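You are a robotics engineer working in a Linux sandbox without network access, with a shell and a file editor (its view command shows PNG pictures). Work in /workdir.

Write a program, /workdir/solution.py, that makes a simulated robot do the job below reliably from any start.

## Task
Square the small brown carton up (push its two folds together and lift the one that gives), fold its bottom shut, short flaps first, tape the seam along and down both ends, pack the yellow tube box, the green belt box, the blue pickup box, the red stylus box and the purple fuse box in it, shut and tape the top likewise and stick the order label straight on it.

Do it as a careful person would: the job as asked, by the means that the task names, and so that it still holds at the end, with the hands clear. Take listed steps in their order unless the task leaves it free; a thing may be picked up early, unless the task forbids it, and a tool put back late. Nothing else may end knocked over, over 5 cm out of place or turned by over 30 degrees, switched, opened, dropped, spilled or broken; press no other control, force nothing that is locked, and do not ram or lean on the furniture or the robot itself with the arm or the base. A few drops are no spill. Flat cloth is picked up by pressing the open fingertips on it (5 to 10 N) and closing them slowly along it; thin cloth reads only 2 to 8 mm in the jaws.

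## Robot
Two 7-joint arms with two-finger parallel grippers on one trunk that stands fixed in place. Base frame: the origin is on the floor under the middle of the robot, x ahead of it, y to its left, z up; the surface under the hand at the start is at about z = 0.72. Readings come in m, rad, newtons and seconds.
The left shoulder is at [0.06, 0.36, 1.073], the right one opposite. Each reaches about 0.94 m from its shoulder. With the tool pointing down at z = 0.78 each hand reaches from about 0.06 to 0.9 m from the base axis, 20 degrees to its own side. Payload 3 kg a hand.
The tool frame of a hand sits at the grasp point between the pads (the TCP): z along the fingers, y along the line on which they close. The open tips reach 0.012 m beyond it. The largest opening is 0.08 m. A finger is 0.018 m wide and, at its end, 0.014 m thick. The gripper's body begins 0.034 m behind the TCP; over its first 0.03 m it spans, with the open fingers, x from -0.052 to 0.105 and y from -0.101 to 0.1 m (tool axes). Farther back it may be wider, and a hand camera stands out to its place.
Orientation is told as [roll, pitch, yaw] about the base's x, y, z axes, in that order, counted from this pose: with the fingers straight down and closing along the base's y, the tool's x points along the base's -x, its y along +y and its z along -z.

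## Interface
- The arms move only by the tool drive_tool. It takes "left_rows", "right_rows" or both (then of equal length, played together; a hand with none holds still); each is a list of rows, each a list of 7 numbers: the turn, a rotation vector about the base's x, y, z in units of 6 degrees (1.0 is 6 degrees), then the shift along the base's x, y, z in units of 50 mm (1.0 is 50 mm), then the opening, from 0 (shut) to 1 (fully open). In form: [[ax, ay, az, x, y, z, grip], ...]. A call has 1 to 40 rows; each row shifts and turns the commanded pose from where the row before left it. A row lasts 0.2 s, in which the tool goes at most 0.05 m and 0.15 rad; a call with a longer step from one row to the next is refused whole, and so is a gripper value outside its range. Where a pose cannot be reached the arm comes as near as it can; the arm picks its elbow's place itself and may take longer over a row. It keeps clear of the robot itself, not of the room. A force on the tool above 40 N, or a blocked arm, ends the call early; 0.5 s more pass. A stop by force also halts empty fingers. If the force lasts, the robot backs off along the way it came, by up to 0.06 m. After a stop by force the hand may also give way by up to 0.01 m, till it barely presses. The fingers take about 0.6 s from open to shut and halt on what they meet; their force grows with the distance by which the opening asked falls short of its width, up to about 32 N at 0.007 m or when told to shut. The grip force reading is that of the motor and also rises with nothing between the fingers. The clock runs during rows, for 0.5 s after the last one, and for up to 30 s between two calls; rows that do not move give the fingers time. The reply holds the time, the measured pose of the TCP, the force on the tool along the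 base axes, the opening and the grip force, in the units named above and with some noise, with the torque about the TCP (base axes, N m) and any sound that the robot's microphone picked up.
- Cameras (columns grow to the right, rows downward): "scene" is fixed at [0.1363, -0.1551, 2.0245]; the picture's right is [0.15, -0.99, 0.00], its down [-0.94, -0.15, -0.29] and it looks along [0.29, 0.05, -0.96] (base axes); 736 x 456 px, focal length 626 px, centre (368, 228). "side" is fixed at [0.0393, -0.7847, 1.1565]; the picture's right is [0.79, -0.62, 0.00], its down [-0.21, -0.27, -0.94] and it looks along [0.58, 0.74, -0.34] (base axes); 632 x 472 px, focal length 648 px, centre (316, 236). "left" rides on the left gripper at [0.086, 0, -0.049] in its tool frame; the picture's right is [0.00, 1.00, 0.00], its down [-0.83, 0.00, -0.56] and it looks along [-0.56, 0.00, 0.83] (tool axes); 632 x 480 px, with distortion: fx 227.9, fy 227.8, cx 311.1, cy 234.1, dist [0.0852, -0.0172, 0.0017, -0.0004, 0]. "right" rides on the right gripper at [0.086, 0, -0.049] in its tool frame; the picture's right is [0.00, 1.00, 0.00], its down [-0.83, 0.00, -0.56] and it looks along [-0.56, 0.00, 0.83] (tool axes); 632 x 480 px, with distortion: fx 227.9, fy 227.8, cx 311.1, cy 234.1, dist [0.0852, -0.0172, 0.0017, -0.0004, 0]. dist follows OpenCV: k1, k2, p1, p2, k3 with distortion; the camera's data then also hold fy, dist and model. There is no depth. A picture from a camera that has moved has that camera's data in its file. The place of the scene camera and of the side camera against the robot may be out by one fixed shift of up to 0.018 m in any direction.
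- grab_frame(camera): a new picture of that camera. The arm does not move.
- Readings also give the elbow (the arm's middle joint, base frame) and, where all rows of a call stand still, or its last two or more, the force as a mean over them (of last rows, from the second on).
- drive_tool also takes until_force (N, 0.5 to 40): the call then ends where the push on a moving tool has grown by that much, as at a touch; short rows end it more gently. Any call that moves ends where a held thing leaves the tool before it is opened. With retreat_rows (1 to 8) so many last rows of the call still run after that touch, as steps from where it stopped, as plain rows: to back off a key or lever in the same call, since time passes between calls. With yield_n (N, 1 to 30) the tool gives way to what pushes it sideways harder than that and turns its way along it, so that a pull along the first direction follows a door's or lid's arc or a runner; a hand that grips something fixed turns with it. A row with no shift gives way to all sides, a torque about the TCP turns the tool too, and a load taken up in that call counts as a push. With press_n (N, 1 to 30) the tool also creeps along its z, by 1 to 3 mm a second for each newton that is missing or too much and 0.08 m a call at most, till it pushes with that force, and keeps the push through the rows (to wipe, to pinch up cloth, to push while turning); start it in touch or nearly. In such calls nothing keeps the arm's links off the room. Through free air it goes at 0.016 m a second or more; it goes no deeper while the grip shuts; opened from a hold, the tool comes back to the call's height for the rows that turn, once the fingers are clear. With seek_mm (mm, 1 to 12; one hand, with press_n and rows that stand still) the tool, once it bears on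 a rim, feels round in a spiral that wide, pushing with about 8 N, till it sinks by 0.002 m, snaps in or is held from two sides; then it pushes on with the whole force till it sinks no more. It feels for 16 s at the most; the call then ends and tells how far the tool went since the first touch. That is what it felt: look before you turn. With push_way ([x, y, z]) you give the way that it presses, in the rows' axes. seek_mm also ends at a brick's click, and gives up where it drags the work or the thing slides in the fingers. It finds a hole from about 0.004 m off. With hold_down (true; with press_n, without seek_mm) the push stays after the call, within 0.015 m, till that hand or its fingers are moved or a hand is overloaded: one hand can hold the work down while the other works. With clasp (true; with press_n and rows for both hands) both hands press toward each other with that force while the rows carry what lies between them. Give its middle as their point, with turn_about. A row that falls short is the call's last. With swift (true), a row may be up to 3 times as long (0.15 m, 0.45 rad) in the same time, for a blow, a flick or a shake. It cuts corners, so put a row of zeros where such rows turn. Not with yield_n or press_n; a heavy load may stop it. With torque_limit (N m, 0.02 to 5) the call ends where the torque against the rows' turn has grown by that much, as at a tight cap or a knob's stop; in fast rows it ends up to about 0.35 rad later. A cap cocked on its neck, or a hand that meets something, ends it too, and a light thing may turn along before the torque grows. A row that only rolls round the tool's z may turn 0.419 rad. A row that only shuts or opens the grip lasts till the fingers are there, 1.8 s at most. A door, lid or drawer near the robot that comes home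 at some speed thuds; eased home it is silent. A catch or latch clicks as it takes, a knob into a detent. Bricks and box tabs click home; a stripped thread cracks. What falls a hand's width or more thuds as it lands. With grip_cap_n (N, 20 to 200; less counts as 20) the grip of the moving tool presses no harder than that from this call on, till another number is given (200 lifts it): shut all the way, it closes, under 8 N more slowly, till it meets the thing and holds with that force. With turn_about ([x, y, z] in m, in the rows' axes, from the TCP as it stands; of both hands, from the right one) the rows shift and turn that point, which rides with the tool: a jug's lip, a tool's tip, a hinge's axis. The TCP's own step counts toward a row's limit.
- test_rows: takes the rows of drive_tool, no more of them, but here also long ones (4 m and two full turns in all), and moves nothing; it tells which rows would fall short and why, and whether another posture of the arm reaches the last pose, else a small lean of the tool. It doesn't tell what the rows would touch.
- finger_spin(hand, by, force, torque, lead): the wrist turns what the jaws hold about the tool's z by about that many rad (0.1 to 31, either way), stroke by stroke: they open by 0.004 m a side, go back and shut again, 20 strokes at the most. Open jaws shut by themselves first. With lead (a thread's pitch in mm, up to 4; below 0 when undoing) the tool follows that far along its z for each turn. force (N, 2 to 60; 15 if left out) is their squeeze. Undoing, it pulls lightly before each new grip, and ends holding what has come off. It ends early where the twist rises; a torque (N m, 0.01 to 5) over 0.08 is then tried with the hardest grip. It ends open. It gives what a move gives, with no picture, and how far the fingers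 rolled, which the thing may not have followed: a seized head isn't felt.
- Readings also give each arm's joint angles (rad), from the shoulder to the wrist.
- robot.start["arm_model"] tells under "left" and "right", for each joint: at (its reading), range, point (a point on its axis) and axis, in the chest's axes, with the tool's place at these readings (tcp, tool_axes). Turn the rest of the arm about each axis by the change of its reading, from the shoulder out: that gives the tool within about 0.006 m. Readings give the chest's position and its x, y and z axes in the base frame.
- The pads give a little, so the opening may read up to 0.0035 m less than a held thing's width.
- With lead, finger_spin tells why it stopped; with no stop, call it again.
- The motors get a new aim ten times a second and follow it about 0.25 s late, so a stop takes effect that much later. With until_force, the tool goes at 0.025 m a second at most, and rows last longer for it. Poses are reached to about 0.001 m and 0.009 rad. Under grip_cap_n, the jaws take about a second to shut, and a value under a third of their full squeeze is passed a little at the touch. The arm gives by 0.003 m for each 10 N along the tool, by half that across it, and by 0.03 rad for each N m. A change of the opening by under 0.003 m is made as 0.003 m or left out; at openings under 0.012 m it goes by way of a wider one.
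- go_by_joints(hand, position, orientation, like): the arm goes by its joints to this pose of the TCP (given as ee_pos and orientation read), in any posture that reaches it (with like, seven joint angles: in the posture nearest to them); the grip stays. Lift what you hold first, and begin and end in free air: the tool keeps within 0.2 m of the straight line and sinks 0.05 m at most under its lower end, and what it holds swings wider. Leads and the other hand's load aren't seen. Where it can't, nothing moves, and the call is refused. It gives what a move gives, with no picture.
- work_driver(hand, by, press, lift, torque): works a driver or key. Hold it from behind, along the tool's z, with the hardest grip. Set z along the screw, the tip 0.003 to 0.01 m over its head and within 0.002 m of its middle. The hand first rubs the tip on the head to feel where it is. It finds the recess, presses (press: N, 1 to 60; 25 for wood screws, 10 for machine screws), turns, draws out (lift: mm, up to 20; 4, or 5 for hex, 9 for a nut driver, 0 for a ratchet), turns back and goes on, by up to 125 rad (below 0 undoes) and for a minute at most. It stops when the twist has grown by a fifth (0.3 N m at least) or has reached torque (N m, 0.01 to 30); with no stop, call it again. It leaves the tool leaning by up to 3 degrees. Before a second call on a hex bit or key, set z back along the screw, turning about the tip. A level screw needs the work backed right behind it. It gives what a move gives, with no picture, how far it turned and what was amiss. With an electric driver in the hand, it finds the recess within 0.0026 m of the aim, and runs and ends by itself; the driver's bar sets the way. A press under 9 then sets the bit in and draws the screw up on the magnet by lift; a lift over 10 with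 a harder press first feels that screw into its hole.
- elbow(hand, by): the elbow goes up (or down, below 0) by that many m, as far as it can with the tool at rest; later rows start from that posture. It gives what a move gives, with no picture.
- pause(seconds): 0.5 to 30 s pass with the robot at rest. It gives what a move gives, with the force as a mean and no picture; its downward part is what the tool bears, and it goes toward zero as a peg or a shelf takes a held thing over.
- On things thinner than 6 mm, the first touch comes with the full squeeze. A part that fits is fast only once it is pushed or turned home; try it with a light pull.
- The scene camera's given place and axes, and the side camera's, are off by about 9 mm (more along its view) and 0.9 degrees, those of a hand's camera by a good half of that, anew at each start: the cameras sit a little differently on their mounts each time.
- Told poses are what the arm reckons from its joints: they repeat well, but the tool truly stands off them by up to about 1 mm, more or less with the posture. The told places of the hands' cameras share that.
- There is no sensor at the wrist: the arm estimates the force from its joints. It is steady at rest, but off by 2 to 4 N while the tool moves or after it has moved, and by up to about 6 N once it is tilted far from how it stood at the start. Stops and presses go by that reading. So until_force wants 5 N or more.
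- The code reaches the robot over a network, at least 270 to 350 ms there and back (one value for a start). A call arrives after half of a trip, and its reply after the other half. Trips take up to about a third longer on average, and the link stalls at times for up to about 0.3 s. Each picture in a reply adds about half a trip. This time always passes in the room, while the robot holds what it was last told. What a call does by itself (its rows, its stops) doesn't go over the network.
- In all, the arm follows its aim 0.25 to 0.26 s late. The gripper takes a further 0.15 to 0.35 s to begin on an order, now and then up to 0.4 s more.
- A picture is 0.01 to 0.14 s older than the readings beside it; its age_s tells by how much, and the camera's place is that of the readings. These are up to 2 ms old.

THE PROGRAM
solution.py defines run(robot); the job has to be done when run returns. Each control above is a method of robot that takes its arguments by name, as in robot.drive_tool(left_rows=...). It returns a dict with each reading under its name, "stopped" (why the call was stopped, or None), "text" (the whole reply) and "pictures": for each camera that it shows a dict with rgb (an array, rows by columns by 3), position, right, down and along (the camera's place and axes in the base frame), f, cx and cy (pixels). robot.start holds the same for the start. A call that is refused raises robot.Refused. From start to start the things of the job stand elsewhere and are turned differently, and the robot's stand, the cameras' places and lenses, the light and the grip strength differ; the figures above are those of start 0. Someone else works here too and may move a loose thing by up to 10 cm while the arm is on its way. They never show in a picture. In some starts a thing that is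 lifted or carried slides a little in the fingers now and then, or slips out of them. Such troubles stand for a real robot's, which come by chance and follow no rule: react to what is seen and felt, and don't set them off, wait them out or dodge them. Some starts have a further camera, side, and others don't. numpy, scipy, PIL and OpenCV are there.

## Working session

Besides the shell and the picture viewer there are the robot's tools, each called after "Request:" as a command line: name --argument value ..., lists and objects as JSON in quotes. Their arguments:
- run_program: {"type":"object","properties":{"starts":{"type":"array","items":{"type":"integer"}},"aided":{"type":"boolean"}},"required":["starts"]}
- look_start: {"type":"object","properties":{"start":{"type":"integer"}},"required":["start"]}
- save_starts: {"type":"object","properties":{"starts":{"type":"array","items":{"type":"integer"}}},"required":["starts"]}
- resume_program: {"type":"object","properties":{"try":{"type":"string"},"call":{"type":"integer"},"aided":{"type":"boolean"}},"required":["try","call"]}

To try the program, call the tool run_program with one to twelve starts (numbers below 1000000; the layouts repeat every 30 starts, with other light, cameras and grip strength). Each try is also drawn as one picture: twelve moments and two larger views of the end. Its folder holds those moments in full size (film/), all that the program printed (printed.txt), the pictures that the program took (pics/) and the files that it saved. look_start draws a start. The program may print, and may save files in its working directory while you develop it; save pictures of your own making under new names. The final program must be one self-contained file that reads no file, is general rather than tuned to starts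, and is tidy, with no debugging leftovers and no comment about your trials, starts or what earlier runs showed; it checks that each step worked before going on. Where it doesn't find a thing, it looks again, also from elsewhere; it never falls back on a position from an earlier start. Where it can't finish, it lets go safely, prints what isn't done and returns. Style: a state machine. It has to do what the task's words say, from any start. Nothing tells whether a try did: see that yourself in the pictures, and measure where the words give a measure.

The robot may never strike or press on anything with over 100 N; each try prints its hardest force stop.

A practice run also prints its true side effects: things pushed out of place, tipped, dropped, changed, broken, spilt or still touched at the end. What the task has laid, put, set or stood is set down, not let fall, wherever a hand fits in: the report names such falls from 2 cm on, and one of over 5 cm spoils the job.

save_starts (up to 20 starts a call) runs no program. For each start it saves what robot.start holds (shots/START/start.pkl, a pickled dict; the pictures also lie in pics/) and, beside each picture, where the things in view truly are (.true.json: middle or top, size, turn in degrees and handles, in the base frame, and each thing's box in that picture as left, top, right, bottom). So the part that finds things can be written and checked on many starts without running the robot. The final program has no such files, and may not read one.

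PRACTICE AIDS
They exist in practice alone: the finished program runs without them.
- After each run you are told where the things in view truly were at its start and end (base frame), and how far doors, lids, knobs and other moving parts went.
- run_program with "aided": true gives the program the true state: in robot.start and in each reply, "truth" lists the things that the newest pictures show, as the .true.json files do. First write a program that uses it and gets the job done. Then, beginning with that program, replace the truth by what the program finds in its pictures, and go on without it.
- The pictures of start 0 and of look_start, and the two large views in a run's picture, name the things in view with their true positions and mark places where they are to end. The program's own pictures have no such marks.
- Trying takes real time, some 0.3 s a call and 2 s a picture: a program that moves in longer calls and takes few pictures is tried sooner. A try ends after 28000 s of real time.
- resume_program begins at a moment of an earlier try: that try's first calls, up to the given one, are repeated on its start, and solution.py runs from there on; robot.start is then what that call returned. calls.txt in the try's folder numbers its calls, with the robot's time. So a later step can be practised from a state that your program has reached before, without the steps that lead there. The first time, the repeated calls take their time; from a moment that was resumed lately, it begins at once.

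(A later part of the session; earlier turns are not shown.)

```bash
cd /workdir; sed -n 1,420p src/60_job.py
```

```text
# ----------------------------------------------------------------------------------------- job

SQUARE_UP, FOLD_BOTTOM, TAPE_BOTTOM, PACK, FOLD_TOP, TAPE_TOP, STOW_GUN, STICK_LABEL = STEPS = (
    "square the carton up", "fold its bottom shut", "tape its bottom", "pack the boxes",
    "fold its top shut", "tape its top", "put the tape gun back", "stick the label on")
TRIES = {"assess": 60, "pack": 18, "clear": 6, "square": 6, "fold_short": 7, "fold_long": 7,
         "pin": 8, "inspect_flaps": 12, "tape": 9, "inspect_tape": 9, "stow_gun": 5}
OTHER_TRIES = 4


class Job:
    """The state machine: each state is a method that returns the name of the next one."""

    def __init__(self, robot):
        self.arms = Arms(robot)
        self.eyes = Eyes(self.arms)
        self.board = self.carton = None
        self.boxes = dict.fromkeys(ITEMS)   # those still to be packed, as last seen
        self.done = set()
        self.strips = Counter()     # of tape, by the carton's posture
        self.inspected = set()      # the postures in which taping is over
        self.gun_home = None        # where the tape gun first lay
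        self.gun_slide = None       # how far it has slid in the right hand, while that holds it
        self.box_origin = None      # where the left hand took the box that it holds
        self.visits = Counter()

    def run(self, state):
        """Go from state to state; after any trouble, let go and look at the carton anew."""
        while state != "finished":
            self.visits[state] += 1
            if self.visits[state] > TRIES.get(state, OTHER_TRIES):
                print(f"Giving up: '{state}' did not succeed.")
                break
            try:
                state = getattr(self, state)()
            except Trouble as trouble:
                print(f"In '{state}': {trouble}")
                self.withdraw()
                state = "assess" if self.carton else "survey"
        missing = [step for step in STEPS if step not in self.done]
        if missing:
            self.withdraw()
            print("Not done: " + "; ".join(missing) + ".")
        else:
            print("The carton is packed, taped and labelled.")

    # Looking

    def survey(self):
        """Find the board, calibrate the hand cameras on it, and find the carton and the boxes."""
        arms, eyes = self.arms, self.eyes
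        elsewhere = vec(0.04, 0, 0.03) * (self.visits["survey"] - 1)
        arms.travel(*(Pose(vec(0.44, y, 1.06) + elsewhere, downward(-X), OPEN)
                      for y in (0.14, -0.32)))
        views = eyes.look(*HANDS)
        board = eyes.find_board(views)
        if board is None:
            raise Trouble("the board is not in sight")
        middle = Carton("lying", *board.point(-0.02, 0.04, 0)[:2], 0, 88)
        arms.travel(lookout(middle, 1), lookout(middle, -1))
        views += eyes.look(*HANDS)
        arms.travel(Pose(board.point(-0.06, 0.25, 0.24), downward(-X), OPEN),
                    Pose(board.point(-0.09, -0.19, 0.25), downward(-X), OPEN))
        views += eyes.look(*HANDS)
        views, self.board, self.carton = eyes.calibrate(views, board)
        for name in ITEMS:
            self.boxes[name] = eyes.find_box(views, name, self.board)
        return self.next_step()

    def assess(self):
        """Look at the carton from both sides and choose what to do with it."""
        sealed = TAPE_TOP in self.done
        for distance, up in ((0.15, 0.0), (0.22, 0.06), (0.14, 0.14)):
            self.arms.travel(*(lookout(self.carton, side, distance) + Z * up for side in (1, -1)))
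            carton = self.eyes.find_carton(self.eyes.look(*HANDS), self.carton, self.board, sealed)
            if carton:
                self.carton = carton
                return self.next_step()
        raise Trouble("the carton is not in sight")

    def see_carton(self, views, flaps_known=False):
        """Measure the carton again in the middle of a step."""
        carton = self.eyes.find_carton(views, self.carton, self.board, flaps_known)
        if carton is None or carton.posture != self.carton.posture:
            raise Trouble("the carton does not stand as it should")
        self.carton = carton

    def next_step(self):
        """The state that the carton, as last seen, calls for."""
        carton = self.carton
        short, long = carton.flaps[:2], carton.flaps[2:]
        if carton.posture == "lying":
            if self.crowded():
                return "clear"
            if abs(carton.skew) > 14:
                return "square"
            self.done.add(SQUARE_UP)
            return "stand"
        if carton.posture == "on end":
            return "set_upright"
        upright = carton.posture == "upright"
        if min(long) > FOLDED:
            self.done.add(FOLD_TOP if upright else FOLD_BOTTOM)
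            if carton.posture not in self.inspected:
                return "inspect_tape"
            if STOW_GUN not in self.done and self.visits["stow_gun"] < (5 if upright else 2):
                return "stow_gun"
            return "label" if upright else "tip_over"
        if upright and self.boxes:
            return "pack" if max(long) < -60 else "clear" if self.crowded() else "spread"
        if min(long) > 27:
            return "pin"
        return "fold_short" if min(short) < 50 else "fold_long"

    def withdraw(self):
        """Set down what the hands hold, let go and take both hands up."""
        raising = (functools.partial(self.raise_hand, hand) for hand in HANDS)
        for attempt in (self.return_gun, self.return_box, self.lower_loads, *raising):
            try:
                attempt()
            except Trouble as trouble:
                print(f"While withdrawing: {trouble}")
        self.gun_slide = self.box_origin = None
        self.arms.settle(*HANDS)

    def lower_loads(self):
        """Lower each hand that still holds something till its load rests."""
        for hand in filter(self.arms.holds, HANDS):
            low = self.arms.aim[hand].at_height(BOARD_TOP + 0.02)
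            self.arms.move(**{hand: [low.but(speed=GENTLE)]}, until_force=6)

    def raise_hand(self, hand):
        pose = self.arms.aim[hand].but(opening=min(OPEN, self.arms.width(hand) + 0.01))
        clear = pose + Z * 0.05 if pose.R[2, 2] < -0.85 else pose.back(0.05)
        rising = [clear.but(speed=SLOW), clear.at_height(1.06)] if pose.p[2] < 1.0 else []
        self.arms.move(**{hand: [pose.but(wait=0.2)] + rising}, grip_cap_n=FULL_GRIP)

    # Erecting

    def workplace(self, posture):
        """The carton at the place on the board where both arms get at it best."""
        x, y = self.board.p[:2]
        if posture == "upright":        # a low carton has to be farther from the leaflet
            ahead = np.interp(x, [0.46, 0.51], [-0.062, -0.055])
            best = np.interp(x, [0.46, 0.51, 0.66], [-0.01, 0.03, -0.04])
        else:
            ahead = np.interp(x, [0.46, 0.51, 0.61], [-0.015, -0.022, -0.055])
            best = np.interp(x, [0.51, 0.66], [0.03, -0.04])
        left = np.clip(best - y, 0.02, 0.08)
        x, y, _ = self.board.point(ahead, left, 0)
        return Carton(posture, x, y, np.interp(x, [0.405, 0.44, 0.555, 0.605], [124, 121, 99, 89]))

    def square(self):
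        """Open the flat carton into a tube."""
        left, right = squaring_paths(self.carton)
        self.arms.move(left[:3], right[:3])
        self.arms.move(left[3:], right[3:])
        shift = self.carton.left * WIDTH * (0.245 - sincos(self.carton.skew)[0] / 2)
        self.carton = replace(self.carton, x=self.carton.x + shift[0], y=self.carton.y + shift[1],
                              skew=5.0)
        return "assess"

    def pinch(self, path, hand="left"):
        """Follow a path with one hand and shut it on a flap."""
        self.arms.move(**{hand: path + [path[-1].but(opening=SHUT, wait=0.4)]})
        if not 0.0015 < self.arms.width(hand) < 0.006:
            raise Trouble("the flap is not between the fingers")

    def stand(self):
        """Take the lying carton by its upper bottom flap and stand it on its head."""
        carton, goal = self.carton, self.workplace("inverted")
        goal.yaw += 4       # folding the short flaps turns it back
        start, R = carton.middle, carton.R
        s, c = sincos(carton.skew)
        grasp = Pose(start + R @ vec(WIDTH / 2 * c + CARD / 2, -WIDTH / 2 * s, HEIGHT / 2 + 0.048),
                     frame(-R[:, 2], R[:, 1]), 0.048)
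        over = Pose(grasp.p + vec(-0.07, 0, 0.1), rot(R[:, 1], 45) @ grasp.R, 0.048)
        self.arms.move([Pose(over.p + vec(0.05, 0.1, 0.06), downward(-X), 0.048)],
                       [lookout(goal, -1, 0.3)])
        self.arms.unwind("left", over + Z * 0.03, ELBOW_AHEAD)
        self.pinch([grasp.back(0.05), grasp.but(speed=0.08)])

        def held(pitch, share, z, **how):
            Q = rot(Z, (goal.yaw - carton.yaw) * share) @ rot(R[:, 1], pitch)
            place = start + (goal.middle - start) * min(1, pitch / 90)
            return carried(grasp, start, vec(place[0], place[1], z), Q, **how)

        low = goal.middle[2]
        down = held(90, 1, low, speed=GENTLE)
        self.arms.move([held(0, 0, start[2] + 0.04, speed=SLOW), held(20, 0.05, 0.88),
                        held(45, 0.15, 0.89), held(70, 0.3, 0.88), held(90, 0.45, 0.868),
                        held(90, 1, 0.865), held(90, 1, low + 0.012, speed=SLOW), down,
                        down.but(opening=0.032, wait=0.2), (down + Z * 0.07).but(speed=0.15)])
        self.carton = replace(goal, skew=carton.skew)
        return "assess"

    def tip_over(self):
        """Tilt the taped carton away, pinch the flap that rises, and lay the carton on its end."""
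        arms, carton, tilt = self.arms, self.carton, 27
        left, near = carton.left, carton.near
        foot = vec(carton.x, carton.y, BOARD_TOP)
        edge, Q = foot - near * 0.099, rot(left, tilt)

        def pressing(angle, press, **how):
            point = edge + rot(left, angle) @ (near * 0.028 - left * 0.01 + Z * (0.157 - press))
            return tip(point, downward(-near), 0.048, x=-FINGER_EDGE, **how)

        grasp = Pose(edge + Q @ near * 0.196 + left * LONG_HINGE - near * 0.028 - Z * 0.011,
                     frame(-near, Z), 0.032)
        over = Pose(grasp.p + near * 0.06 + Z * 0.15, rot(left, 45) @ grasp.R, 0.032)
        arms.move([Pose(over.p + Z * 0.07 + left * 0.05, downward(azimuth(carton.yaw - 45))), over,
                   grasp.back(0.08) + Z * 0.03, grasp.back(0.08)],
                  [None, pressing(0, -0.12) - left * 0.1, pressing(0, -0.06)])
        arms.move(right=[pressing(0, -0.012, speed=0.08, wait=0.2)])
        arms.settle("right")
        arms.move(right=[pressing(0, 0.004, speed=GENTLE, wait=0.2)])
        arms.move(right=[pressing(angle, 0.004, speed=0.06)
                         for angle in (3, 6, 10, 15, 20, 24, tilt)])
        self.pinch([grasp.back(0.04).but(speed=0.15), grasp.but(speed=0.06)])
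        goal = self.workplace("on end")
        start = edge + Q @ (foot + Z * 0.0785 - edge)
        end = goal.middle

        def held(angle, place, **how):
            share = (angle - tilt) / (90 - tilt)
            R = rot(Z, wrap(goal.yaw - carton.yaw) * share) @ rot(left, angle - tilt)
            return carried(grasp, start, place, R, **how)

        down = held(90, end, speed=GENTLE)
        arms.move([None, None, held(tilt, start + Z * 0.02), held(60, end + Z * 0.055),
                   held(90, end + Z * 0.03), held(90, end + Z * 0.012), down,
                   down.but(opening=0.032, wait=0.2), down.back(0.06).but(speed=0.15)],
                  [pressing(tilt, 0) + Z * 0.05 - left * 0.02, lookout(carton, -1, 0.3)])
        x, y, _ = end - goal.near * 0.0335
        self.carton = replace(goal, x=x, y=y, skew=-carton.skew)
        return "set_upright"

    def set_upright(self):
        """Pinch a top flap of the carton that lies on its end and stand it on its bottom."""
        carton, goal = self.carton, self.workplace("upright")
        left, near = carton.left, carton.near
        start, end = carton.middle + near * 0.0335, goal.middle + Z * 0.0335
        grasp = Pose(start + near * 0.063 + left * LONG_HINGE + Z * 0.019,
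                     rot(left, 10) @ frame(-near, Z), 0.048)

        def held(angle, place, **how):
            R = rot(Z, wrap(goal.yaw - carton.yaw) * angle / 90) @ rot(left, angle)
            return carried(grasp, start, place, R, **how)

        self.pinch([carried(grasp.back(0.065), start, start + Z * 0.06, rot(left, 20),
                            opening=0.048), grasp.back(0.055), grasp.but(speed=0.08)])
        down = held(90, end, speed=GENTLE)
        self.arms.move([held(0, start + Z * 0.04), held(45, (start + end) / 2 + Z * 0.063),
                        held(90, end + Z * 0.055), held(90, end + Z * 0.012), down,
                        down.but(opening=0.024, wait=0.2), down.back(0.1).but(speed=0.15)])
        self.carton = replace(goal, skew=carton.skew)
        return "assess"

    # Flaps

    def fold_short(self):
        """Bend the short flaps in so far that they stay about level."""
        carton = self.carton
        peak, hold = (106, 3.0) if carton.posture == "upright" else (120, 1.0)
        side = 1 if carton.y > -0.1 or carton.x < 0.54 else -1
        worker, other = HANDS[::side]
        self.arms.move(**{other: [lookout(carton, -side, 0.28)]})
        for end, angle in ((-1, carton.flaps[1]), (1, carton.flaps[0])):
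            if angle < 50:
                self.arms.move(**{worker: short_flap_path(carton, side, end, peak, hold)})
        self.carton = replace(carton, flaps=(62, 62) + carton.flaps[2:])
        return "assess"

    def fold_long(self):
        """Fold the long flaps over the short ones, one hand always holding down what is shut."""
        arms, carton = self.arms, self.carton
        left, upright = carton.left, carton.posture == "upright"
        if upright:
            rising = sweeping_path(carton, -1, 58, lambda angle: np.interp(
                angle, [-70, -20, 30], [0.05, 0, -0.048]))
            shutting = [long_flap_push(carton, -1, angle, -0.048, 0.052) for angle in (72, 86)]
            shutting.append(long_flap_push(carton, -1, 90, -0.048, 0.052, -0.004, GENTLE))
            pinning = [seam_pin(carton, -25, 0.06) + left * 0.02, seam_pin(carton, -25, 0.04),
                       seam_pin(carton, -25, 0.004, speed=SLOW)]
            pinning += [seam_pin(carton, angle, speed=SLOW) for angle in (0, 20, 40, 60, 75, 87)]
            pinning.append(seam_pin(carton, 90, -0.007, speed=GENTLE))
        else:
            rising = dragging_path(carton, -1, 60)
            shutting = [long_flap_drag(carton, -1, angle) for angle in (75, 88)]
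            pinning = dragging_path(carton, 1, 90) + [long_flap_drag(carton, 1, 90, 0.0065, GENTLE)]
        hold = tip(carton.point(0.029, 0, 0.001 - SHORT_DROP), downward(left, 12), OPEN,
                   x=FINGER_EDGE, speed=0.08)
        arms.move([(hold + Z * 0.1).but(speed=FAST), (hold + Z * 0.04).but(speed=0.15), hold],
                  rising)
        arms.move([(hold + Z * 0.04 + left * 0.005).but(speed=FAST),
                   (hold + Z * 0.1 + left * 0.05).but(speed=FAST)], [None, None] + shutting)
        if upright:     # the left flap lies too far out for the pin to get behind it
            arms.move(sweeping_path(carton, 1, 60, lambda angle: -0.03)
                      + [long_flap_push(carton, 1, 30, -0.03, gap=0.02, speed=FAST)])
            arms.travel(Pose(carton.point(0.14, 0.04, 0.14), downward(azimuth(carton.yaw + 45), 5)),
                        elbow_swing=math.pi)
        arms.move(pinning)
        lifted = (shutting[-1] + Z * 0.03 - left * 0.01).but(speed=SLOW)
        arms.move(right=[lifted, (lifted + Z * 0.09 - left * 0.12).but(speed=FAST)])
        self.carton = replace(carton, flaps=ALL_SHUT)
        return "inspect_flaps"

    def pin(self):
        """Hold the long flaps down again, a finger on each, after they were let go."""
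        carton, held_by_tape = self.carton, min(self.carton.flaps[2:]) > FOLDED
        self.arms.move(right=[lookout(carton, -1, 0.3)])
        shutting = [straddling(carton, angle, speed=0.03) for angle in (30, 44, 55, 65, 75, 85)]
        self.arms.move([straddling(carton, 30, 0.07), straddling(carton, 30, 0.012, speed=SLOW),
                        *shutting, straddling(carton, 90, -0.007, speed=GENTLE)])
        self.carton = replace(carton, flaps=ALL_SHUT)
        return "tape" if held_by_tape else "inspect_flaps"

    def inspect_flaps(self):
        """See from two places that the left hand holds both long flaps shut."""
        views = []
        for distance in (0.2, 0.3):
            self.arms.move(right=[lookout(self.carton, -1, distance)])
            self.arms.settle("right")
            views += self.eyes.look("right")
        self.see_carton(views)
        if min(self.carton.flaps[2:]) < FOLDED:
            raise Trouble("the long flaps are not shut")
        self.done.add(FOLD_TOP if self.carton.posture == "upright" else FOLD_BOTTOM)
        return "tape"

    def spread(self):
        """Bend the long top flaps outward, to make room for the hand that packs."""
        carton = self.carton
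        self.arms.move(spreading_path(carton, 1), spreading_path(carton, -1))
        self.carton = replace(carton, flaps=carton.flaps[:2] + (-85, -85))
        return "assess"

    def raise_flaps(self):
        """Sweep the spread flaps up again, to get at a box that has come to lie under one."""
        carton, (s, c) = self.carton, sincos(self.carton.flaps[0])
        for side in (1, -1):
            worker, holder = HANDS[::side]
            hold = Pose(carton.point(-0.03 * side, SHORT_HINGE - 0.055 * s, 0.055 * c - SHORT_DROP),
                        downward(azimuth(carton.yaw - carton.skew) * -side), 0.04)
            self.pinch([hold + Z * 0.1, hold.but(speed=0.08)], holder)
            path = sweeping_path(carton, side, 28, lambda angle: -0.03 if side > 0 else 0.04)
            self.arms.move(**{worker: path + [path[-1].but(wait=3.0), path[-1].back(0.15)]})
            self.arms.move(**{holder: [hold.but(wait=0.2), hold + Z * 0.06,
                                       lookout(carton, -side)]})
        self.carton = replace(carton, flaps=carton.flaps[:2] + (0, 0))
        return "assess"

    # Tape

    def search_gun(self):
        """Look for the gun, from one place after another."""
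        for x, y, z in ((-0.03, -0.3, 0.22), (-0.1, -0.22, 0.27), (0.02, -0.22, 0.27),
                        (-0.1, -0.4, 0.27)):
            self.arms.travel(right=Pose(self.board.point(x, y, z), downward(-X), OPEN))
            gun = self.eyes.find_gun(self.eyes.look("right"), self.board)
            if gun:
                self.gun_home = self.gun_home or gun
                return gun
        raise Trouble("the tape gun is not in sight")

    def drag_gun(self, gun):
        """Slide the gun back to its place with the fingertips on its hub."""
        start, end = (tip(place.point(*HUB), place.R @ downward(-X), 0.04)
                      for place in (gun, self.gun_home))
        self.arms.move(right=[self.arms.aim["right"] + Z * 0.03, start + Z * 0.07, start + Z * 0.01,
                              (start - Z * 0.004).but(speed=GENTLE),
                              (end - Z * 0.004).but(speed=0.04), end + Z * 0.1])

    def take_gun(self):
        """Grip the handle with a finger against the roll, which braces the gun in the hand."""
        arms = self.arms
        self.done.discard(STOW_GUN)
        for _ in range(3):
            gun = self.search_gun()
            behind = gun_grasp(gun) + gun.R[:, 0] * 0.008
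            arms.move(right=[behind + Z * 0.1, behind + Z * 0.057])
            if not arms.move(right=[behind.but(speed=GENTLE)], until_force=8):
                break
            self.drag_gun(gun)
        else:
            raise Trouble("there is no room for the fingers at the gun's handle")
        grasp = gun_grasp(gun) - gun.R[:, 0] * 0.001
        arms.move(right=[grasp.but(speed=GENTLE), grasp.but(opening=SHUT, wait=0.4)])
        if abs(arms.width("right") - 0.022) > 0.004:
            raise Trouble("the gun's handle is not between the fingers")
        self.gun_slide = np.zeros(3)
        lifting = gun_lifting(gun)
        arms.move(right=lifting + [lifting[-1].at_height(1.0) + X * 0.02, self.gun_beside()])

    def gun_beside(self):
        pose = gun_pose(self.carton, 0, 0, 0.05, 90, FAST) - self.carton.left * 0.22
        return pose.at_height(max(1.0, pose.p[2]))

    def return_gun(self):
        """Lay the gun back in its place, if the right hand has it."""
        arms = self.arms
        if self.gun_slide is None or not arms.holds("right"):
            return
        home = replace(self.gun_home, p=self.gun_home.point(self.gun_slide[0], 0, 0.001))
        now, beside = arms.aim["right"], self.gun_beside()
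        steep, *lowering = gun_lifting(home)[::-1]
        down = gun_grasp(home)
        path = [steep.at_height(1.0).but(speed=FAST) + X * 0.02]
        if (now.p - beside.p) @ self.carton.left > 0.05:
            path = [now.at_height(beside.p[2] + 0.03).but(speed=SLOW), beside] + path
        laying = [steep + Z * 0.012, steep.but(speed=GENTLE), *lowering,
                  down.but(opening=SHUT, speed=GENTLE, wait=0.2), down, down + Z * 0.2]
        with suppress(OutOfReach):
            arms.move(right=path)
        if not arms.reaches("right", laying):
            arms.unwind("right", path[-1])
        arms.move(right=laying)
        self.gun_slide = None
        arms.travel(right=Pose(home.p + vec(-0.04, 0.04, 0.28), downward(-X)))
```

```bash
cd /workdir; sed -n 420,766p src/60_job.py
```

```text
    def stow_gun(self):
        """Make sure that the gun lies in its place."""
        gun, home = self.search_gun(), self.gun_home
        off = np.linalg.norm(gun.p - home.p)
        if off < 0.02 and np.linalg.norm(rotvec(gun.R @ home.R.T)) < 0.2:
            self.done.add(STOW_GUN)
        else:
            self.take_gun()
            self.return_gun()
        return self.next_step()

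    def tape(self):
        """Run the gun up the far end, along the seam and down the near end, and cut the tape.

        On the near end the roller's push pries the jaws apart, so the grip sets how hard it can
        be: hard enough to lay tape, but not to shove the carton. A weak grip gets better leverage
        from a flatter handle, and a strong one is eased.
        """
        arms, carton = self.arms, self.carton

        def at(*place, **how):
            return gun_pose(carton, self.gun_slide, *place, **how)

        for leeway in (0.003, 0.003, 0.01, 0.01):
            self.take_gun()
            arms.lift_elbow("right", 1.25)      # keeps the wrist off the leaflet
            arms.move(right=[at(-0.135, 0.04, 97, speed=FAST, wait=0.2)])
            slide = self.eyes.find_gun_slide()
            if slide is not None and slide[0] < leeway and abs(slide[2]) < 2 * leeway:
                self.gun_slide = slide
                arms.hold_down(15)
                arms.move(right=[at(-0.127, -0.03, 97, speed=0.12),
                                 at(-0.12, -0.064, 97, speed=SLOW),
                                 at(0.008 - END_WALL, -0.064, 97, speed=0.03),
                                 at(0.026 - END_WALL, -0.006, 97, speed=0.06),
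                                 at(-0.105, 0.018, 97)])
                if "rip" in arms.heard:
                    break
            self.return_gun()
        else:
            raise Trouble("the tape does not catch")
        arms.move(right=[at(-0.088, 0.018, 88), at(-0.085, 0.009, 87, speed=GENTLE),
                         at(-0.05, 0.009, 86)])
        pin = arms.aim["left"].but(opening=OPEN)
        arms.move([pin + Z * 0.05])
        arms.settle("left")
        arms.move([pin + Z * 0.07 + carton.left * 0.14, side_pin(carton, 0.05) + carton.left * 0.04,
                   None, side_pin(carton, 0.01, speed=SLOW),
                   side_pin(carton, -0.005, speed=GENTLE)],
                  [None, None, at(0.04, 0.0085, 85, speed=SLOW)])
        arms.hold_down(24)
        arms.move(right=[at(0.097, 0.008, 82), at(0.112, 0.009, 72),
                         at(0.124, 0.006, 52, speed=SLOW),
                         at(0.122, -0.003, 30, speed=SLOW, wait=0.2)])
        grip = arms.reading["right_grasp_force"]
        speed = np.interp(grip, [24, TAPING_GRIP], [0.14, 0.07])
        for slope in (*range(round(np.interp(grip, [22, TAPING_GRIP], [18, 30])), 29, 3), 30):
            stroke = [at(0.122, -0.003, slope), at(END_WALL - 0.006, -0.004, slope, speed=0.03),
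                      at(END_WALL - 0.012 - slope * 0.0004, -0.052, slope, speed=speed, wait=0.2)]
            if slope == 30 or arms.reaches("right", stroke):
                break
        arms.move(right=stroke + [at(0.112, -0.048, 40), at(0.122, -0.05, 55)],
                  grip_cap_n=TAPING_GRIP)
        self.strips[carton.posture] += 1
        arms.move(right=[at(0.16, -0.035, 55, speed=0.15), at(0.16, 0.1, 80, speed=0.15)],
                  grip_cap_n=FULL_GRIP)
        arms.move([side_pin(carton, 0.06) + carton.left * 0.03], [None, self.gun_beside()])
        arms.travel(lookout(carton, 1, 0.2))
        self.return_gun()
        return "inspect_tape"

    def inspect_tape(self):
        """Look at the seam and at both ends."""
        carton = self.carton
        poses = []
        for side in (1, -1):
            way = unit(carton.left * 0.6 - carton.near) * side
            poses.append(Pose(carton.point(0, 0, 0.14) + way * 0.15, downward(way), OPEN))
        self.arms.travel(*poses)
        views = self.eyes.look(*HANDS)
        self.see_carton(views)
        self.arms.travel(lookout(carton, 1), lookout(carton, -1))
        if min(self.carton.flaps[2:]) > FOLDED:
            if self.eyes.taped(views, replace(self.carton, flaps=ALL_SHUT)):
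                self.done.add(TAPE_TOP if carton.posture == "upright" else TAPE_BOTTOM)
            elif self.strips[carton.posture] < 3:
                print("The tape is not complete; laying another strip.")
                return "pin"
            self.inspected.add(carton.posture)
        return self.next_step()

    # Boxes

    def obstacles(self, but, carton=None):
        others = [box for name, box in self.boxes.items() if box and name != but]
        return furniture(self.board) + (carton or self.carton).panels() + others

    def in_the_way(self, box):
        """Whether a box lies where the carton or the hands around it have to go."""
        edge = max(0.235, self.workplace("upright").y - self.board.p[1] + 0.15)
        return ((box.corners() - self.board.p) @ self.board.R[:, 1]).min() < edge

    def crowded(self):
        """Whether a box that is still to be packed is in the way, or may be."""
        return any(box is None or self.in_the_way(box) for box in self.boxes.values())

    def search_box(self, name):
        """Look over the board, from one place after another, till a box is found."""
        for x, y in ((-0.06, 0.28), (0.05, 0.4), (-0.16, 0.4), (0.0, 0.1), (-0.12, -0.05)):
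            self.arms.travel(Pose(self.board.point(x, y, 0.3), downward(-X), OPEN))
            box = self.eyes.find_box(self.eyes.look("left"), name, self.board)
            if box:
                self.boxes[name] = box
                return box
        raise Trouble(f"the {name} is not in sight")

    def hover(self, name, grips):
        """Go above a box with the best of some grips that the arm can take, and look at it again.

        Returns that grip, or None if there is none.
        """
        views = []
        for _ in range(3):
            box = self.boxes[name] or self.search_box(name)
            for grip in ranked(grips(box), box, self.obstacles(name))[:12]:
                pose = grip.pose(box)
                above = pose.back(0.09)
                path = [above.at_height(max(above.p[2], 0.95)), above]
                if self.arms.reaches("left", path + [pose]):
                    break
            else:
                return None
            self.arms.move(path)
            self.arms.settle("left")
            views = views[-1:] + self.eyes.look("left")
            seen = self.eyes.find_box(views, name, self.board, box)
            self.boxes[name] = seen
            if (seen and np.abs(seen.corners() - box.corners()).max() < 0.012
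                    and clearance(grip.pose(seen), self.obstacles(name)) > 0):
                return grip
            self.arms.move(path[:1])
        raise Trouble(f"the {name} is not where it was seen")

    def pick(self, name, grip):
        """Take the box under the left hand and lift it."""
        arms, box = self.arms, self.boxes[name]
        pose = grip.pose(box)
        arms.move([pose.back(0.03)])
        self.boxes[name] = None
        if arms.move([pose.but(speed=GENTLE)], until_force=8):
            raise Trouble(f"the fingers met something at the {name}")
        arms.move([pose.but(opening=SHUT, wait=0.4)], grip_cap_n=LIGHT_GRIP)
        if abs(arms.width("left") - grip.width(box)) > 0.006:
            raise Trouble(f"the {name} is not between the fingers")
        self.box_origin = Pose(pose.p, pose.R)
        arms.move([(self.box_origin + Z * 0.03).but(speed=SLOW), self.box_origin.at_height(0.93)])

    def put(self, pose):
        """Set the box in the left hand down, and rise from it."""
        arms = self.arms
        arms.move([(pose + Z * 0.02).but(speed=0.15)])
        arms.move([pose.but(speed=GENTLE)], until_force=7)
        self.box_origin = None
        free = arms.aim["left"].but(opening=arms.width("left") + 0.01)
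        arms.move([free.but(wait=0.2), free.back(0.03).but(speed=SLOW),
                   free.back(0.03).at_height(0.96)], grip_cap_n=FULL_GRIP)

    def return_box(self):
        """Set the box in the left hand down where it was taken, if there is one."""
        if self.box_origin and self.arms.holds("left"):
            self.arms.move([self.arms.aim["left"].at_height(0.94), self.box_origin.at_height(0.94)])
            self.put(self.box_origin)

    def parking(self, name, box, grip):
        """Free places beside the work for a held box, as it would lie there, the best first."""
        later = replace(self.workplace("upright"), flaps=(0, 0, -80, -80))
        obstacles = self.obstacles(name) + later.panels()
        level, item = replace(grip, roll=0.0, yaw=0.0), ITEMS[name]
        places = []
        for x, y, yaw in itertools.product(np.linspace(-0.11, 0.115, 6), (0.3, 0.34, 0.46, 0.52),
                                           (0, -90, 180)):
            floor = self.board.point(x, y, 0 if y < BOARD_SIZE[1] / 2 else TABLE_TOP - BOARD_TOP)
            spot = resting(floor, rot(Z, yaw - 90 * grip.quarter_turns + 180) @ turn(grip.lean),
                           box.size)
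            gap = min(block.distance(spot.p) for block in obstacles[2:]) - max(box.size) / 2
            if gap < 0.012 or self.in_the_way(spot):
                continue
            cost = effort(level.pose(spot), obstacles)
            later_grips = packing_grips(spot, item) if item.lies_flat(box) else [level]
            if cost is not None and ranked(later_grips, spot, obstacles):
                places.append((cost + np.linalg.norm(spot.p - box.p) - min(gap, 0.035) * 40, spot))
        return [(spot, level.pose(spot)) for _, spot in sorted(places, key=FIRST)]

    def shift_box(self, name, grip):
        """Move the box under the hand to a place where it is out of the way and easy to take."""
        if grip is None:
            raise Trouble(f"there is no way to take the {name}")
        taking = grip.pose(self.boxes[name])
        for spot, pose in self.parking(name, self.boxes[name], grip):
            path = [taking, taking.at_height(0.93), pose.at_height(0.93), pose]
            if self.arms.reaches("left", path):
                break
        else:
            raise Trouble(f"there is no free place for the {name}")
        self.pick(name, grip)
        pose = (pose + Z * 0.001).but(opening=None)
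        self.arms.move([pose.at_height(0.93)])
        self.put(pose)
        self.boxes[name] = None if any(grip.lean) else spot

    def clear(self):
        """Move the boxes out of the space that the work needs."""
        self.arms.move(right=[lookout(self.carton, -1, 0.3).but(R=downward(-X))])
        for name, box in list(self.boxes.items()):
            if self.in_the_way(box or self.search_box(name)):
                self.shift_box(name, self.hover(name, moving_grips))
        return "assess"

    def pack(self):
        """Put the next box in its place in the carton."""
        arms = self.arms
        name = next(iter(self.boxes))
        item = ITEMS[name]
        if np.linalg.norm(arms.aim["right"].p - lookout(self.carton, -1, 0.25).p) > 0.03:
            arms.move(right=[lookout(self.carton, -1, 0.25)])
        if self.boxes[name] is None and self.lies_inside(name):     # it slipped into the carton
            return self.count_packed(name)
        grip = self.hover(name, lambda box: (
            packing_grips if item.lies_flat(box) else turning_grips)(box, item))
        if grip is None or any(grip.lean):
            grip = grip or self.hover(name, moving_grips)
            if grip is None and self.in_the_way(self.boxes[name]):
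                return "raise_flaps"
            self.shift_box(name, grip)
            return "pack"

        def place(carton):
            reach = packing_reach(item)
            z = BOARD_TOP + 2 * CARD + item.base + item.size[2] + 0.001 - grip.depth + FINGER_TIP
            pose = Pose(carton.point(item.left, reach), downward(carton.near * -np.sign(reach)))
            return pose.at_height(max(z, carton.rim - 0.031))

        self.pick(name, grip)
        arms.move([place(self.carton).at_height(0.94)])
        arms.settle("left")
        self.see_carton(self.eyes.look(*HANDS), flaps_known=True)
        self.put(place(self.carton))
        arms.settle("left")
        if not (self.eyes.shows_inside(self.eyes.look("left"), self.carton, name)
                or self.lies_inside(name)):
            raise Trouble(f"the {name} is not in the carton")
        return self.count_packed(name)

    def lies_inside(self, name):
        """Look into the carton for a box, from the near end and from the side."""
        for way in (self.carton.near, self.carton.left):
            self.arms.travel(Pose(self.carton.point(0, 0, 0.16) - way * 0.05, downward(way), OPEN))
            if self.eyes.shows_inside(self.eyes.look("left"), self.carton, name):
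                return True
        return False

    def count_packed(self, name):
        del self.boxes[name]
        if self.boxes:
            return "pack"
        self.done.add(PACK)
        return "assess"

    # Label

    def label(self):
        """Lay the label beside the seam with the right hand, and pin its free end with the left."""
        arms, carton = self.arms, self.carton
        left, near = carton.left, carton.near
        for x, z, camera_side in ((-0.02, 0.24, -Y), (0.03, 0.2, -X)):
            arms.travel(right=Pose(self.board.point(x, -0.208, z), downward(camera_side), OPEN))
            label = self.eyes.find_label(self.eyes.look("right"), self.board)
            if label:
                break
        else:
            return "press_label"        # it has left the feeder, so it may lie on the carton
        middle, way = carton.point(0.036, 0, 0.002), azimuth(min(carton.yaw - 45, 72))
        pin = tip(middle - near * 0.028, downward(way, 35), SHUT, x=FINGER_EDGE)
        arms.travel(pin + way * 0.12 + Z * 0.12, elbow_swing=1.0)
        grasp = tip(label.point(-0.033, 0, 0.001), label.R @ rot(Y, 50) @ frame(X, -Y), 0.032)
        shut = grasp.but(opening=SHUT, speed=0.01)
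        arms.move(right=[grasp.back(0.06) + Z * 0.05, grasp.back(0.03).but(speed=SLOW),
                         grasp.but(speed=0.05, wait=0.2)])
        peeling = ((0, 0), (0.005, 0.01), (0.0055, 0.013), (0.006, 0.016), (0.007, 0.019),
                   (0.008, 0.026))      # with a rest at each place, as glue lets go slowly
        arms.move(right=[(shut + vec(x, 0, z)).but(wait=0.4) for x, z in peeling])
        s, c = sincos(50)
        R = frame(-near * c - Z * s, -left)

        def laying(angle, up=0.0, **how):
            sine, cosine = sincos(angle)
            return tip(middle - near * 0.045 + 0.06 * (near * cosine + Z * sine)
                       + 0.019 * (near * c + Z * s) + Z * up, R, **how)

        arms.move([None, None, None, pin + way * 0.07 + Z * 0.07],
                  [(shut + vec(0.01, 0, 0.035)).but(speed=0.06),
                   (shut + vec(-0.05, 0, 0.12)).but(speed=0.15),
                   laying(55, 0.05), laying(55, 0.008)])
        laid = laying(2, speed=0.06, wait=0.2)
        arms.move([None] * 5 + [(pin + way * 0.005 + Z * 0.012).but(speed=SLOW, wait=0.2),
                                (pin - Z * 0.004).but(speed=GENTLE, wait=0.2)],
                  [laying(angle, speed=0.06) for angle in (55, 40, 25, 12)] + [laid])
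        free = laid.but(opening=0.01, speed=0.02, wait=0.4)
        arms.move(right=[free] + [free + near * d + Z * 0.002 for d in (0.006, 0.012, 0.025)]
                  + [(free + near * 0.04 + Z * 0.02).but(speed=0.06, wait=0),
                     (free + near * 0.04 + Z * 0.15 - left * 0.2).but(speed=FAST, wait=0)])
        arms.move([(pin + Z * 0.025).but(speed=SLOW), pin + Z * 0.08])
        return "press_label"

    def see_label(self):
        """The label where it lies on the carton."""
        for distance, up in ((0.15, 0.0), (0.13, 0.05), (0.2, 0.0)):
            self.arms.travel(*(lookout(self.carton, side, distance) + Z * up for side in (1, -1)))
            views = self.eyes.look(*HANDS)
            self.see_carton(views, flaps_known=True)
            label = self.eyes.find_laid_label(views, self.carton)
            if label:
                return label
        raise Trouble("the label is not on the carton")

    def press_label(self):
        """Press the label on at three spots along its middle."""
        label, path = self.see_label(), []
        for along in (-0.03, 0.0, 0.03):
            press = tip(label.point(along, 0, -0.001), downward(self.carton.left), SHUT)
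            path += [press + Z * 0.02, (press + Z * 0.008).but(speed=SLOW),
                     (press - Z * 0.003).but(speed=0.012, wait=0.4),
                     (press + Z * 0.02).but(speed=SLOW)]
        self.arms.move(right=[lookout(self.carton, -1, 0.25)])
        self.arms.move([path[0] + Z * 0.04, *path, path[-1] + Z * 0.08])
        return "inspect_label"

    def inspect_label(self):
        """See that the label lies on the carton, in line with its edges."""
        if abs(wrap(bearing(self.see_label().R[:, 0]) - self.carton.yaw, 90)) < 8:
            self.done.add(STICK_LABEL)
        return "finished"


def run(robot):
    Job(robot).run("survey")
```

```bash
cd /workdir; sed -n 1,90p src/50_paths.py; cat src/20_things.py
```

```text
# --------------------------------------------------------------------------------------- paths

def lookout(carton, side, distance=0.15):
    """The pose from which the hand on one side (1 left, -1 right) sees the whole carton."""
    point = carton.point(side * distance)
    point[2] = max(0.98, 2 * carton.middle[2] - BOARD_TOP + (0.135 if carton.posture == "inverted"
                                                             else 0.2))
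    return Pose(point, downward(carton.left * side, 20 + (distance - 0.15) * 60), OPEN)


def carried(pose, start, end, R=np.eye(3), **how):
    """The pose of a hand that has taken a point of what it holds elsewhere and turned it by R."""
    return Pose(end + R @ (pose.p - start), R @ pose.R, **how)


def squaring_paths(carton):
    """Both hands push the folds together, the right one lifts its fold and bends it past square.

    Card springs back, so the fold is held well beyond the square for a while.
    """
    Q, begin = rot(Z, carton.yaw), max(2.0, 90 - carton.skew)
    fold = vec(carton.x, carton.y, BOARD_TOP) - Q @ Y * (LENGTH + WIDTH * sincos(begin)[1]) / 2

    def squeeze(angle):
        return np.interp(angle, [5, 10, 20, 40, 70], [0.0105, 0.007, 0.004, 0.002, 0.001])

    def pusher(angle, push):
        lean, z = np.clip(angle - 16, 0, 42), np.interp(angle, [20, 50], [0.0025, 0.0035])
        s, c = sincos(lean)
        heel = min(2 * FINGER_EDGE, (0.0065 - z) / max(s, 1e-6)) * c
        y = LENGTH + WIDTH * sincos(angle)[1] + heel - push
        return tip(fold + Q @ vec(0, y, z), Q @ downward(-Y, -lean), SHUT, x=-FINGER_EDGE)

    def pad(y, z, roll):
        R = Q @ rot(X, roll) @ downward(-X)
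        return tip(fold + Q @ vec(-0.015, y, CARD + z), R, OPEN, y=-OPEN / 2)

    def lifter(angle, push):
        y = push - np.interp(angle, [2, 70], [0, 0.002])
        return pad(y, WIDTH * sincos(angle)[0] - 0.0017, 12)

    def bender(angle, up):
        s, c = sincos(angle)
        return pad(WIDTH * (sincos(max(71.5, begin + 3))[1] - c), WIDTH * s + up, 3)

    left, right = ([pose + Z * 0.1, pose + Z * 0.012, pose.but(speed=0.02)]
                   for pose in (pusher(begin, -0.005), lifter(begin, -0.005)))
    for angle in [begin] + [a for a in (5, 8, 12, 16, 20, 25, 30, 40, 50, 60, 68) if a > begin]:
        speed = GENTLE if angle == begin else 0.03
        left.append(pusher(angle, squeeze(angle)).but(speed=speed, wait=0.4 * (angle == begin)))
        right.append(lifter(angle, squeeze(angle)).but(speed=speed))
    last, first = left[-1].but(wait=0, speed=FAST), max(75, begin + 6)
    left += [last + Q @ vec(0, y, z) for y, z in ((0.011, 0), (0.02, 0.01), (0.035, 0.04),
                                                  (0.06, 0.09), (0.08, 0.16))]
    right += [bender(first, -0.005).but(speed=0.015, wait=0.4),
              bender(first + 4, -0.0055).but(speed=GENTLE), bender(92, -0.006).but(speed=0.06)]
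    right += [bender(angle, up).but(speed=SLOW)
              for angle, up in ((102, -0.005), (112, -0.004), (124, -0.003))]
    right += [bender(133, -0.002).but(speed=GENTLE, wait=4.0)]
    right += [bender(angle, up).but(speed=SLOW) for angle, up in (
        (125, 0.002), (110, 0.004), (100, 0.008), (90, 0.02), (85, 0.05))]
    return left, right


def short_flap_path(carton, side, end, peak, hold):
    """Fingertips drag a short flap (end 1 near, -1 far) inward by its edge and on past level."""
    along = azimuth(carton.yaw - carton.skew) * side
    inward = -end * side * np.cross(Z, along)
    hinge = carton.point(0, end * SHORT_HINGE, -SHORT_DROP) + along * 0.03
    begin = carton.flaps[(1 - end) // 2]

    def at(reach, up, **how):
        return tip(hinge + inward * reach + Z * up, downward(along, -12), SHUT, **how)

    def arc(angle, **how):
        s, c = sincos(angle)
        if angle > 90:
            return at(0.048 * s + 0.014, 0.048 * c + 0.002, **how)
        press = np.interp(angle, [40, 70], [0.003, 0])
        return at(FLAP * s - 0.006, FLAP * c + 0.002 - press, **how)

    path = [arc(begin) + Z * 0.04, arc(begin) + Z * 0.011, arc(begin, speed=GENTLE)]
    path += [arc(angle, speed=0.09) for angle in range(-15, 106, 15) if begin + 5 < angle < peak]
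    return path + [arc(peak, speed=0.09, wait=hold), arc(100, speed=SLOW), arc(90, speed=SLOW),
                   at(0.058, 0.03, speed=0.15), at(0.058, 0.105)]


def long_flap_push(carton, side, angle, near, radius=0.056, gap=0.0, speed=SLOW):
    """The pose in which a hand leans on the outside of a long flap that stands at this angle."""
    outward, (s, c) = carton.left * side, sincos(angle)
# -------------------------------------------------------------------------------------- things

LENGTH, WIDTH, HEIGHT = 0.2, 0.135, 0.086   # of the carton, between its creases
CARD, FLAP = 0.0035, 0.068
LONG_HINGE, SHORT_HINGE = 0.069, 0.102      # the flaps' hinges, from the carton's middle
SHORT_DROP = 0.004                          # the short flaps hinge lower than the long ones
FOLDED = 70                                 # a flap that is seen beyond this angle is shut
ALL_SHUT = (90, 90, 90, 90)

# How the carton's own axes (across the seam, along it, toward the end in work) lie at yaw 0.
POSTURES = {"lying": rot(Y, -90), "inverted": np.eye(3), "on end": rot(X, -90),
            "upright": np.eye(3)}


@dataclass
class Carton:
    """The carton as last seen. Flat, it is a lying carton with a skew of nearly 90 degrees.

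    The flaps are those of the end in work, in the order near, far, left, right: 0 is straight
    up, 90 shut and -90 spread outward.
    """
    posture: str
    x: float
    y: float
    yaw: float
    skew: float = 0.0
    flaps: tuple = (0.0, 0.0, 0.0, 0.0)

    @property
    def R(self):
        return rot(Z, self.yaw) @ POSTURES[self.posture]

    @property
    def middle(self):
        above_board = {"lying": CARD + WIDTH / 2 * sincos(self.skew)[1],
                       "inverted": FLAP + HEIGHT / 2 + 0.0005,
                       "on end": LENGTH / 2 + CARD + 0.0005,
                       "upright": HEIGHT / 2 + 0.002}[self.posture]
        return vec(self.x, self.y, BOARD_TOP + above_board)

    @property
    def left(self):
        return azimuth(self.yaw + (90 if self.posture == "lying" else 0))

    @property
    def near(self):
        return np.cross(Z, self.left)

    @property
    def rim(self):
        """Height of the long flaps' hinges while the carton stands."""
        return self.middle[2] + HEIGHT / 2

    def point(self, left=0.0, near=0.0, up=0.0):
        """A point counted from the middle of the rim."""
        return vec(self.x, self.y, self.rim + up) + self.left * left + self.near * near

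    def panels(self):
        """Walls and flaps, as blocks."""
        s, c = sincos(self.skew)
        slant, middle, R = vec(c, -s, 0), self.middle, self.R
        below = 0.0 if self.posture in ("lying", "inverted") else 90.0
        blocks = []
        for k, angle in enumerate(self.flaps):
            side = 1 - 2 * (k % 2)
            if k < 2:
                crease, outward = Y * LENGTH / 2, np.cross(Z, slant)
                span, half_height = WIDTH, HEIGHT / 2 - SHORT_DROP
            else:
                crease, outward, span, half_height = slant * WIDTH / 2, X, LENGTH, HEIGHT / 2
            outward = outward * side
            wall, along = crease * side + outward * CARD / 2, np.cross(Z, outward)
            blocks.append(Block(middle + R @ wall, R @ frame(Z, along),
                                vec(span + CARD, CARD, 2 * half_height)))
            for end, bend in ((1, angle), (-1, below)):
                s, c = sincos(bend)
                way = Z * end * c - outward * s
                centre = wall + Z * end * half_height + way * FLAP / 2
                blocks.append(Block(middle + R @ centre, R @ frame(way, along),
                                    vec(span - CARD, CARD, FLAP)))
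        return blocks


@dataclass
class Item:
    """A box to pack and its place in the carton."""
    colour: tuple       # its hue, how far off that may be, and the least saturation
    size: tuple         # along the seam, across it and upward when packed
    near: float         # its middle, along the seam
    left: float         # and across it
    base: float = 0.0   # height of the box that it lies on

    def lies_flat(self, box):
        return abs(box.size[2] - self.size[2]) < 0.002


RED = (7, 16, 0.45)
ITEMS = {
    "yellow tube box": Item((83, 11, 0.6), (0.085, 0.034, 0.034), -0.050, 0.008),
    "green belt box": Item((141, 16, 0.44), (0.075, 0.045, 0.022), -0.050, 0.008, base=0.034),
    "blue pickup box": Item((232, 30, 0.22), (0.048, 0.048, 0.034), 0.057, 0.004),
    "red stylus box": Item(RED, (0.030, 0.036, 0.026), 0.012, -0.012),
    "purple fuse box": Item((302, 24, 0.22), (0.055, 0.030, 0.022), 0.057, 0.004, base=0.034),
}
GUN_HEIGHT = 0.044      # of the tape gun's own frame, just above its handle, where it lies
HUB = vec(-0.065, -0.026, 0.01)             # in that frame
ROLL_CORE = vec(0.0637, -0.027, -0.0145)    # in the tool's axes while the right hand holds the gun
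ROLLER = vec(0.17, 0.0345, 0.01)            # the middle of its axle, likewise
LABEL_SIZE = vec(0.09, 0.06, 0.0004)
BOARD_SIZE = vec(0.33, 0.78, BOARD_TOP - TABLE_TOP)


def gun_parts(gun):
    """The red hub and handle of the tape gun, given its frame."""
    return [Disc(gun.point(*HUB), gun.R, vec(0.0714, 0.0714, 0)),
            gun.part((0.063, 0.0005, -0.014), (0.122, 0.021, 0.024))]


def furniture(board):
    """The fixed things that a hand has to keep off, given the frame of the board's top."""
    return [Block(board.point(0, 0, -0.005), board.R, BOARD_SIZE),
            Block(board.point(0.2, 0, -0.03), board.R, vec(0.84, 1.3, 0.04)),            # table
            Block(board.point(0.101, -0.208, 0.0375), board.R, vec(0.118, 0.12, 0.075)),  # feeder
            Block(board.point(0.275, 0, 0.121), board.R @ rot(Y, 35), vec(0.012, 0.42, 0.32))]
```

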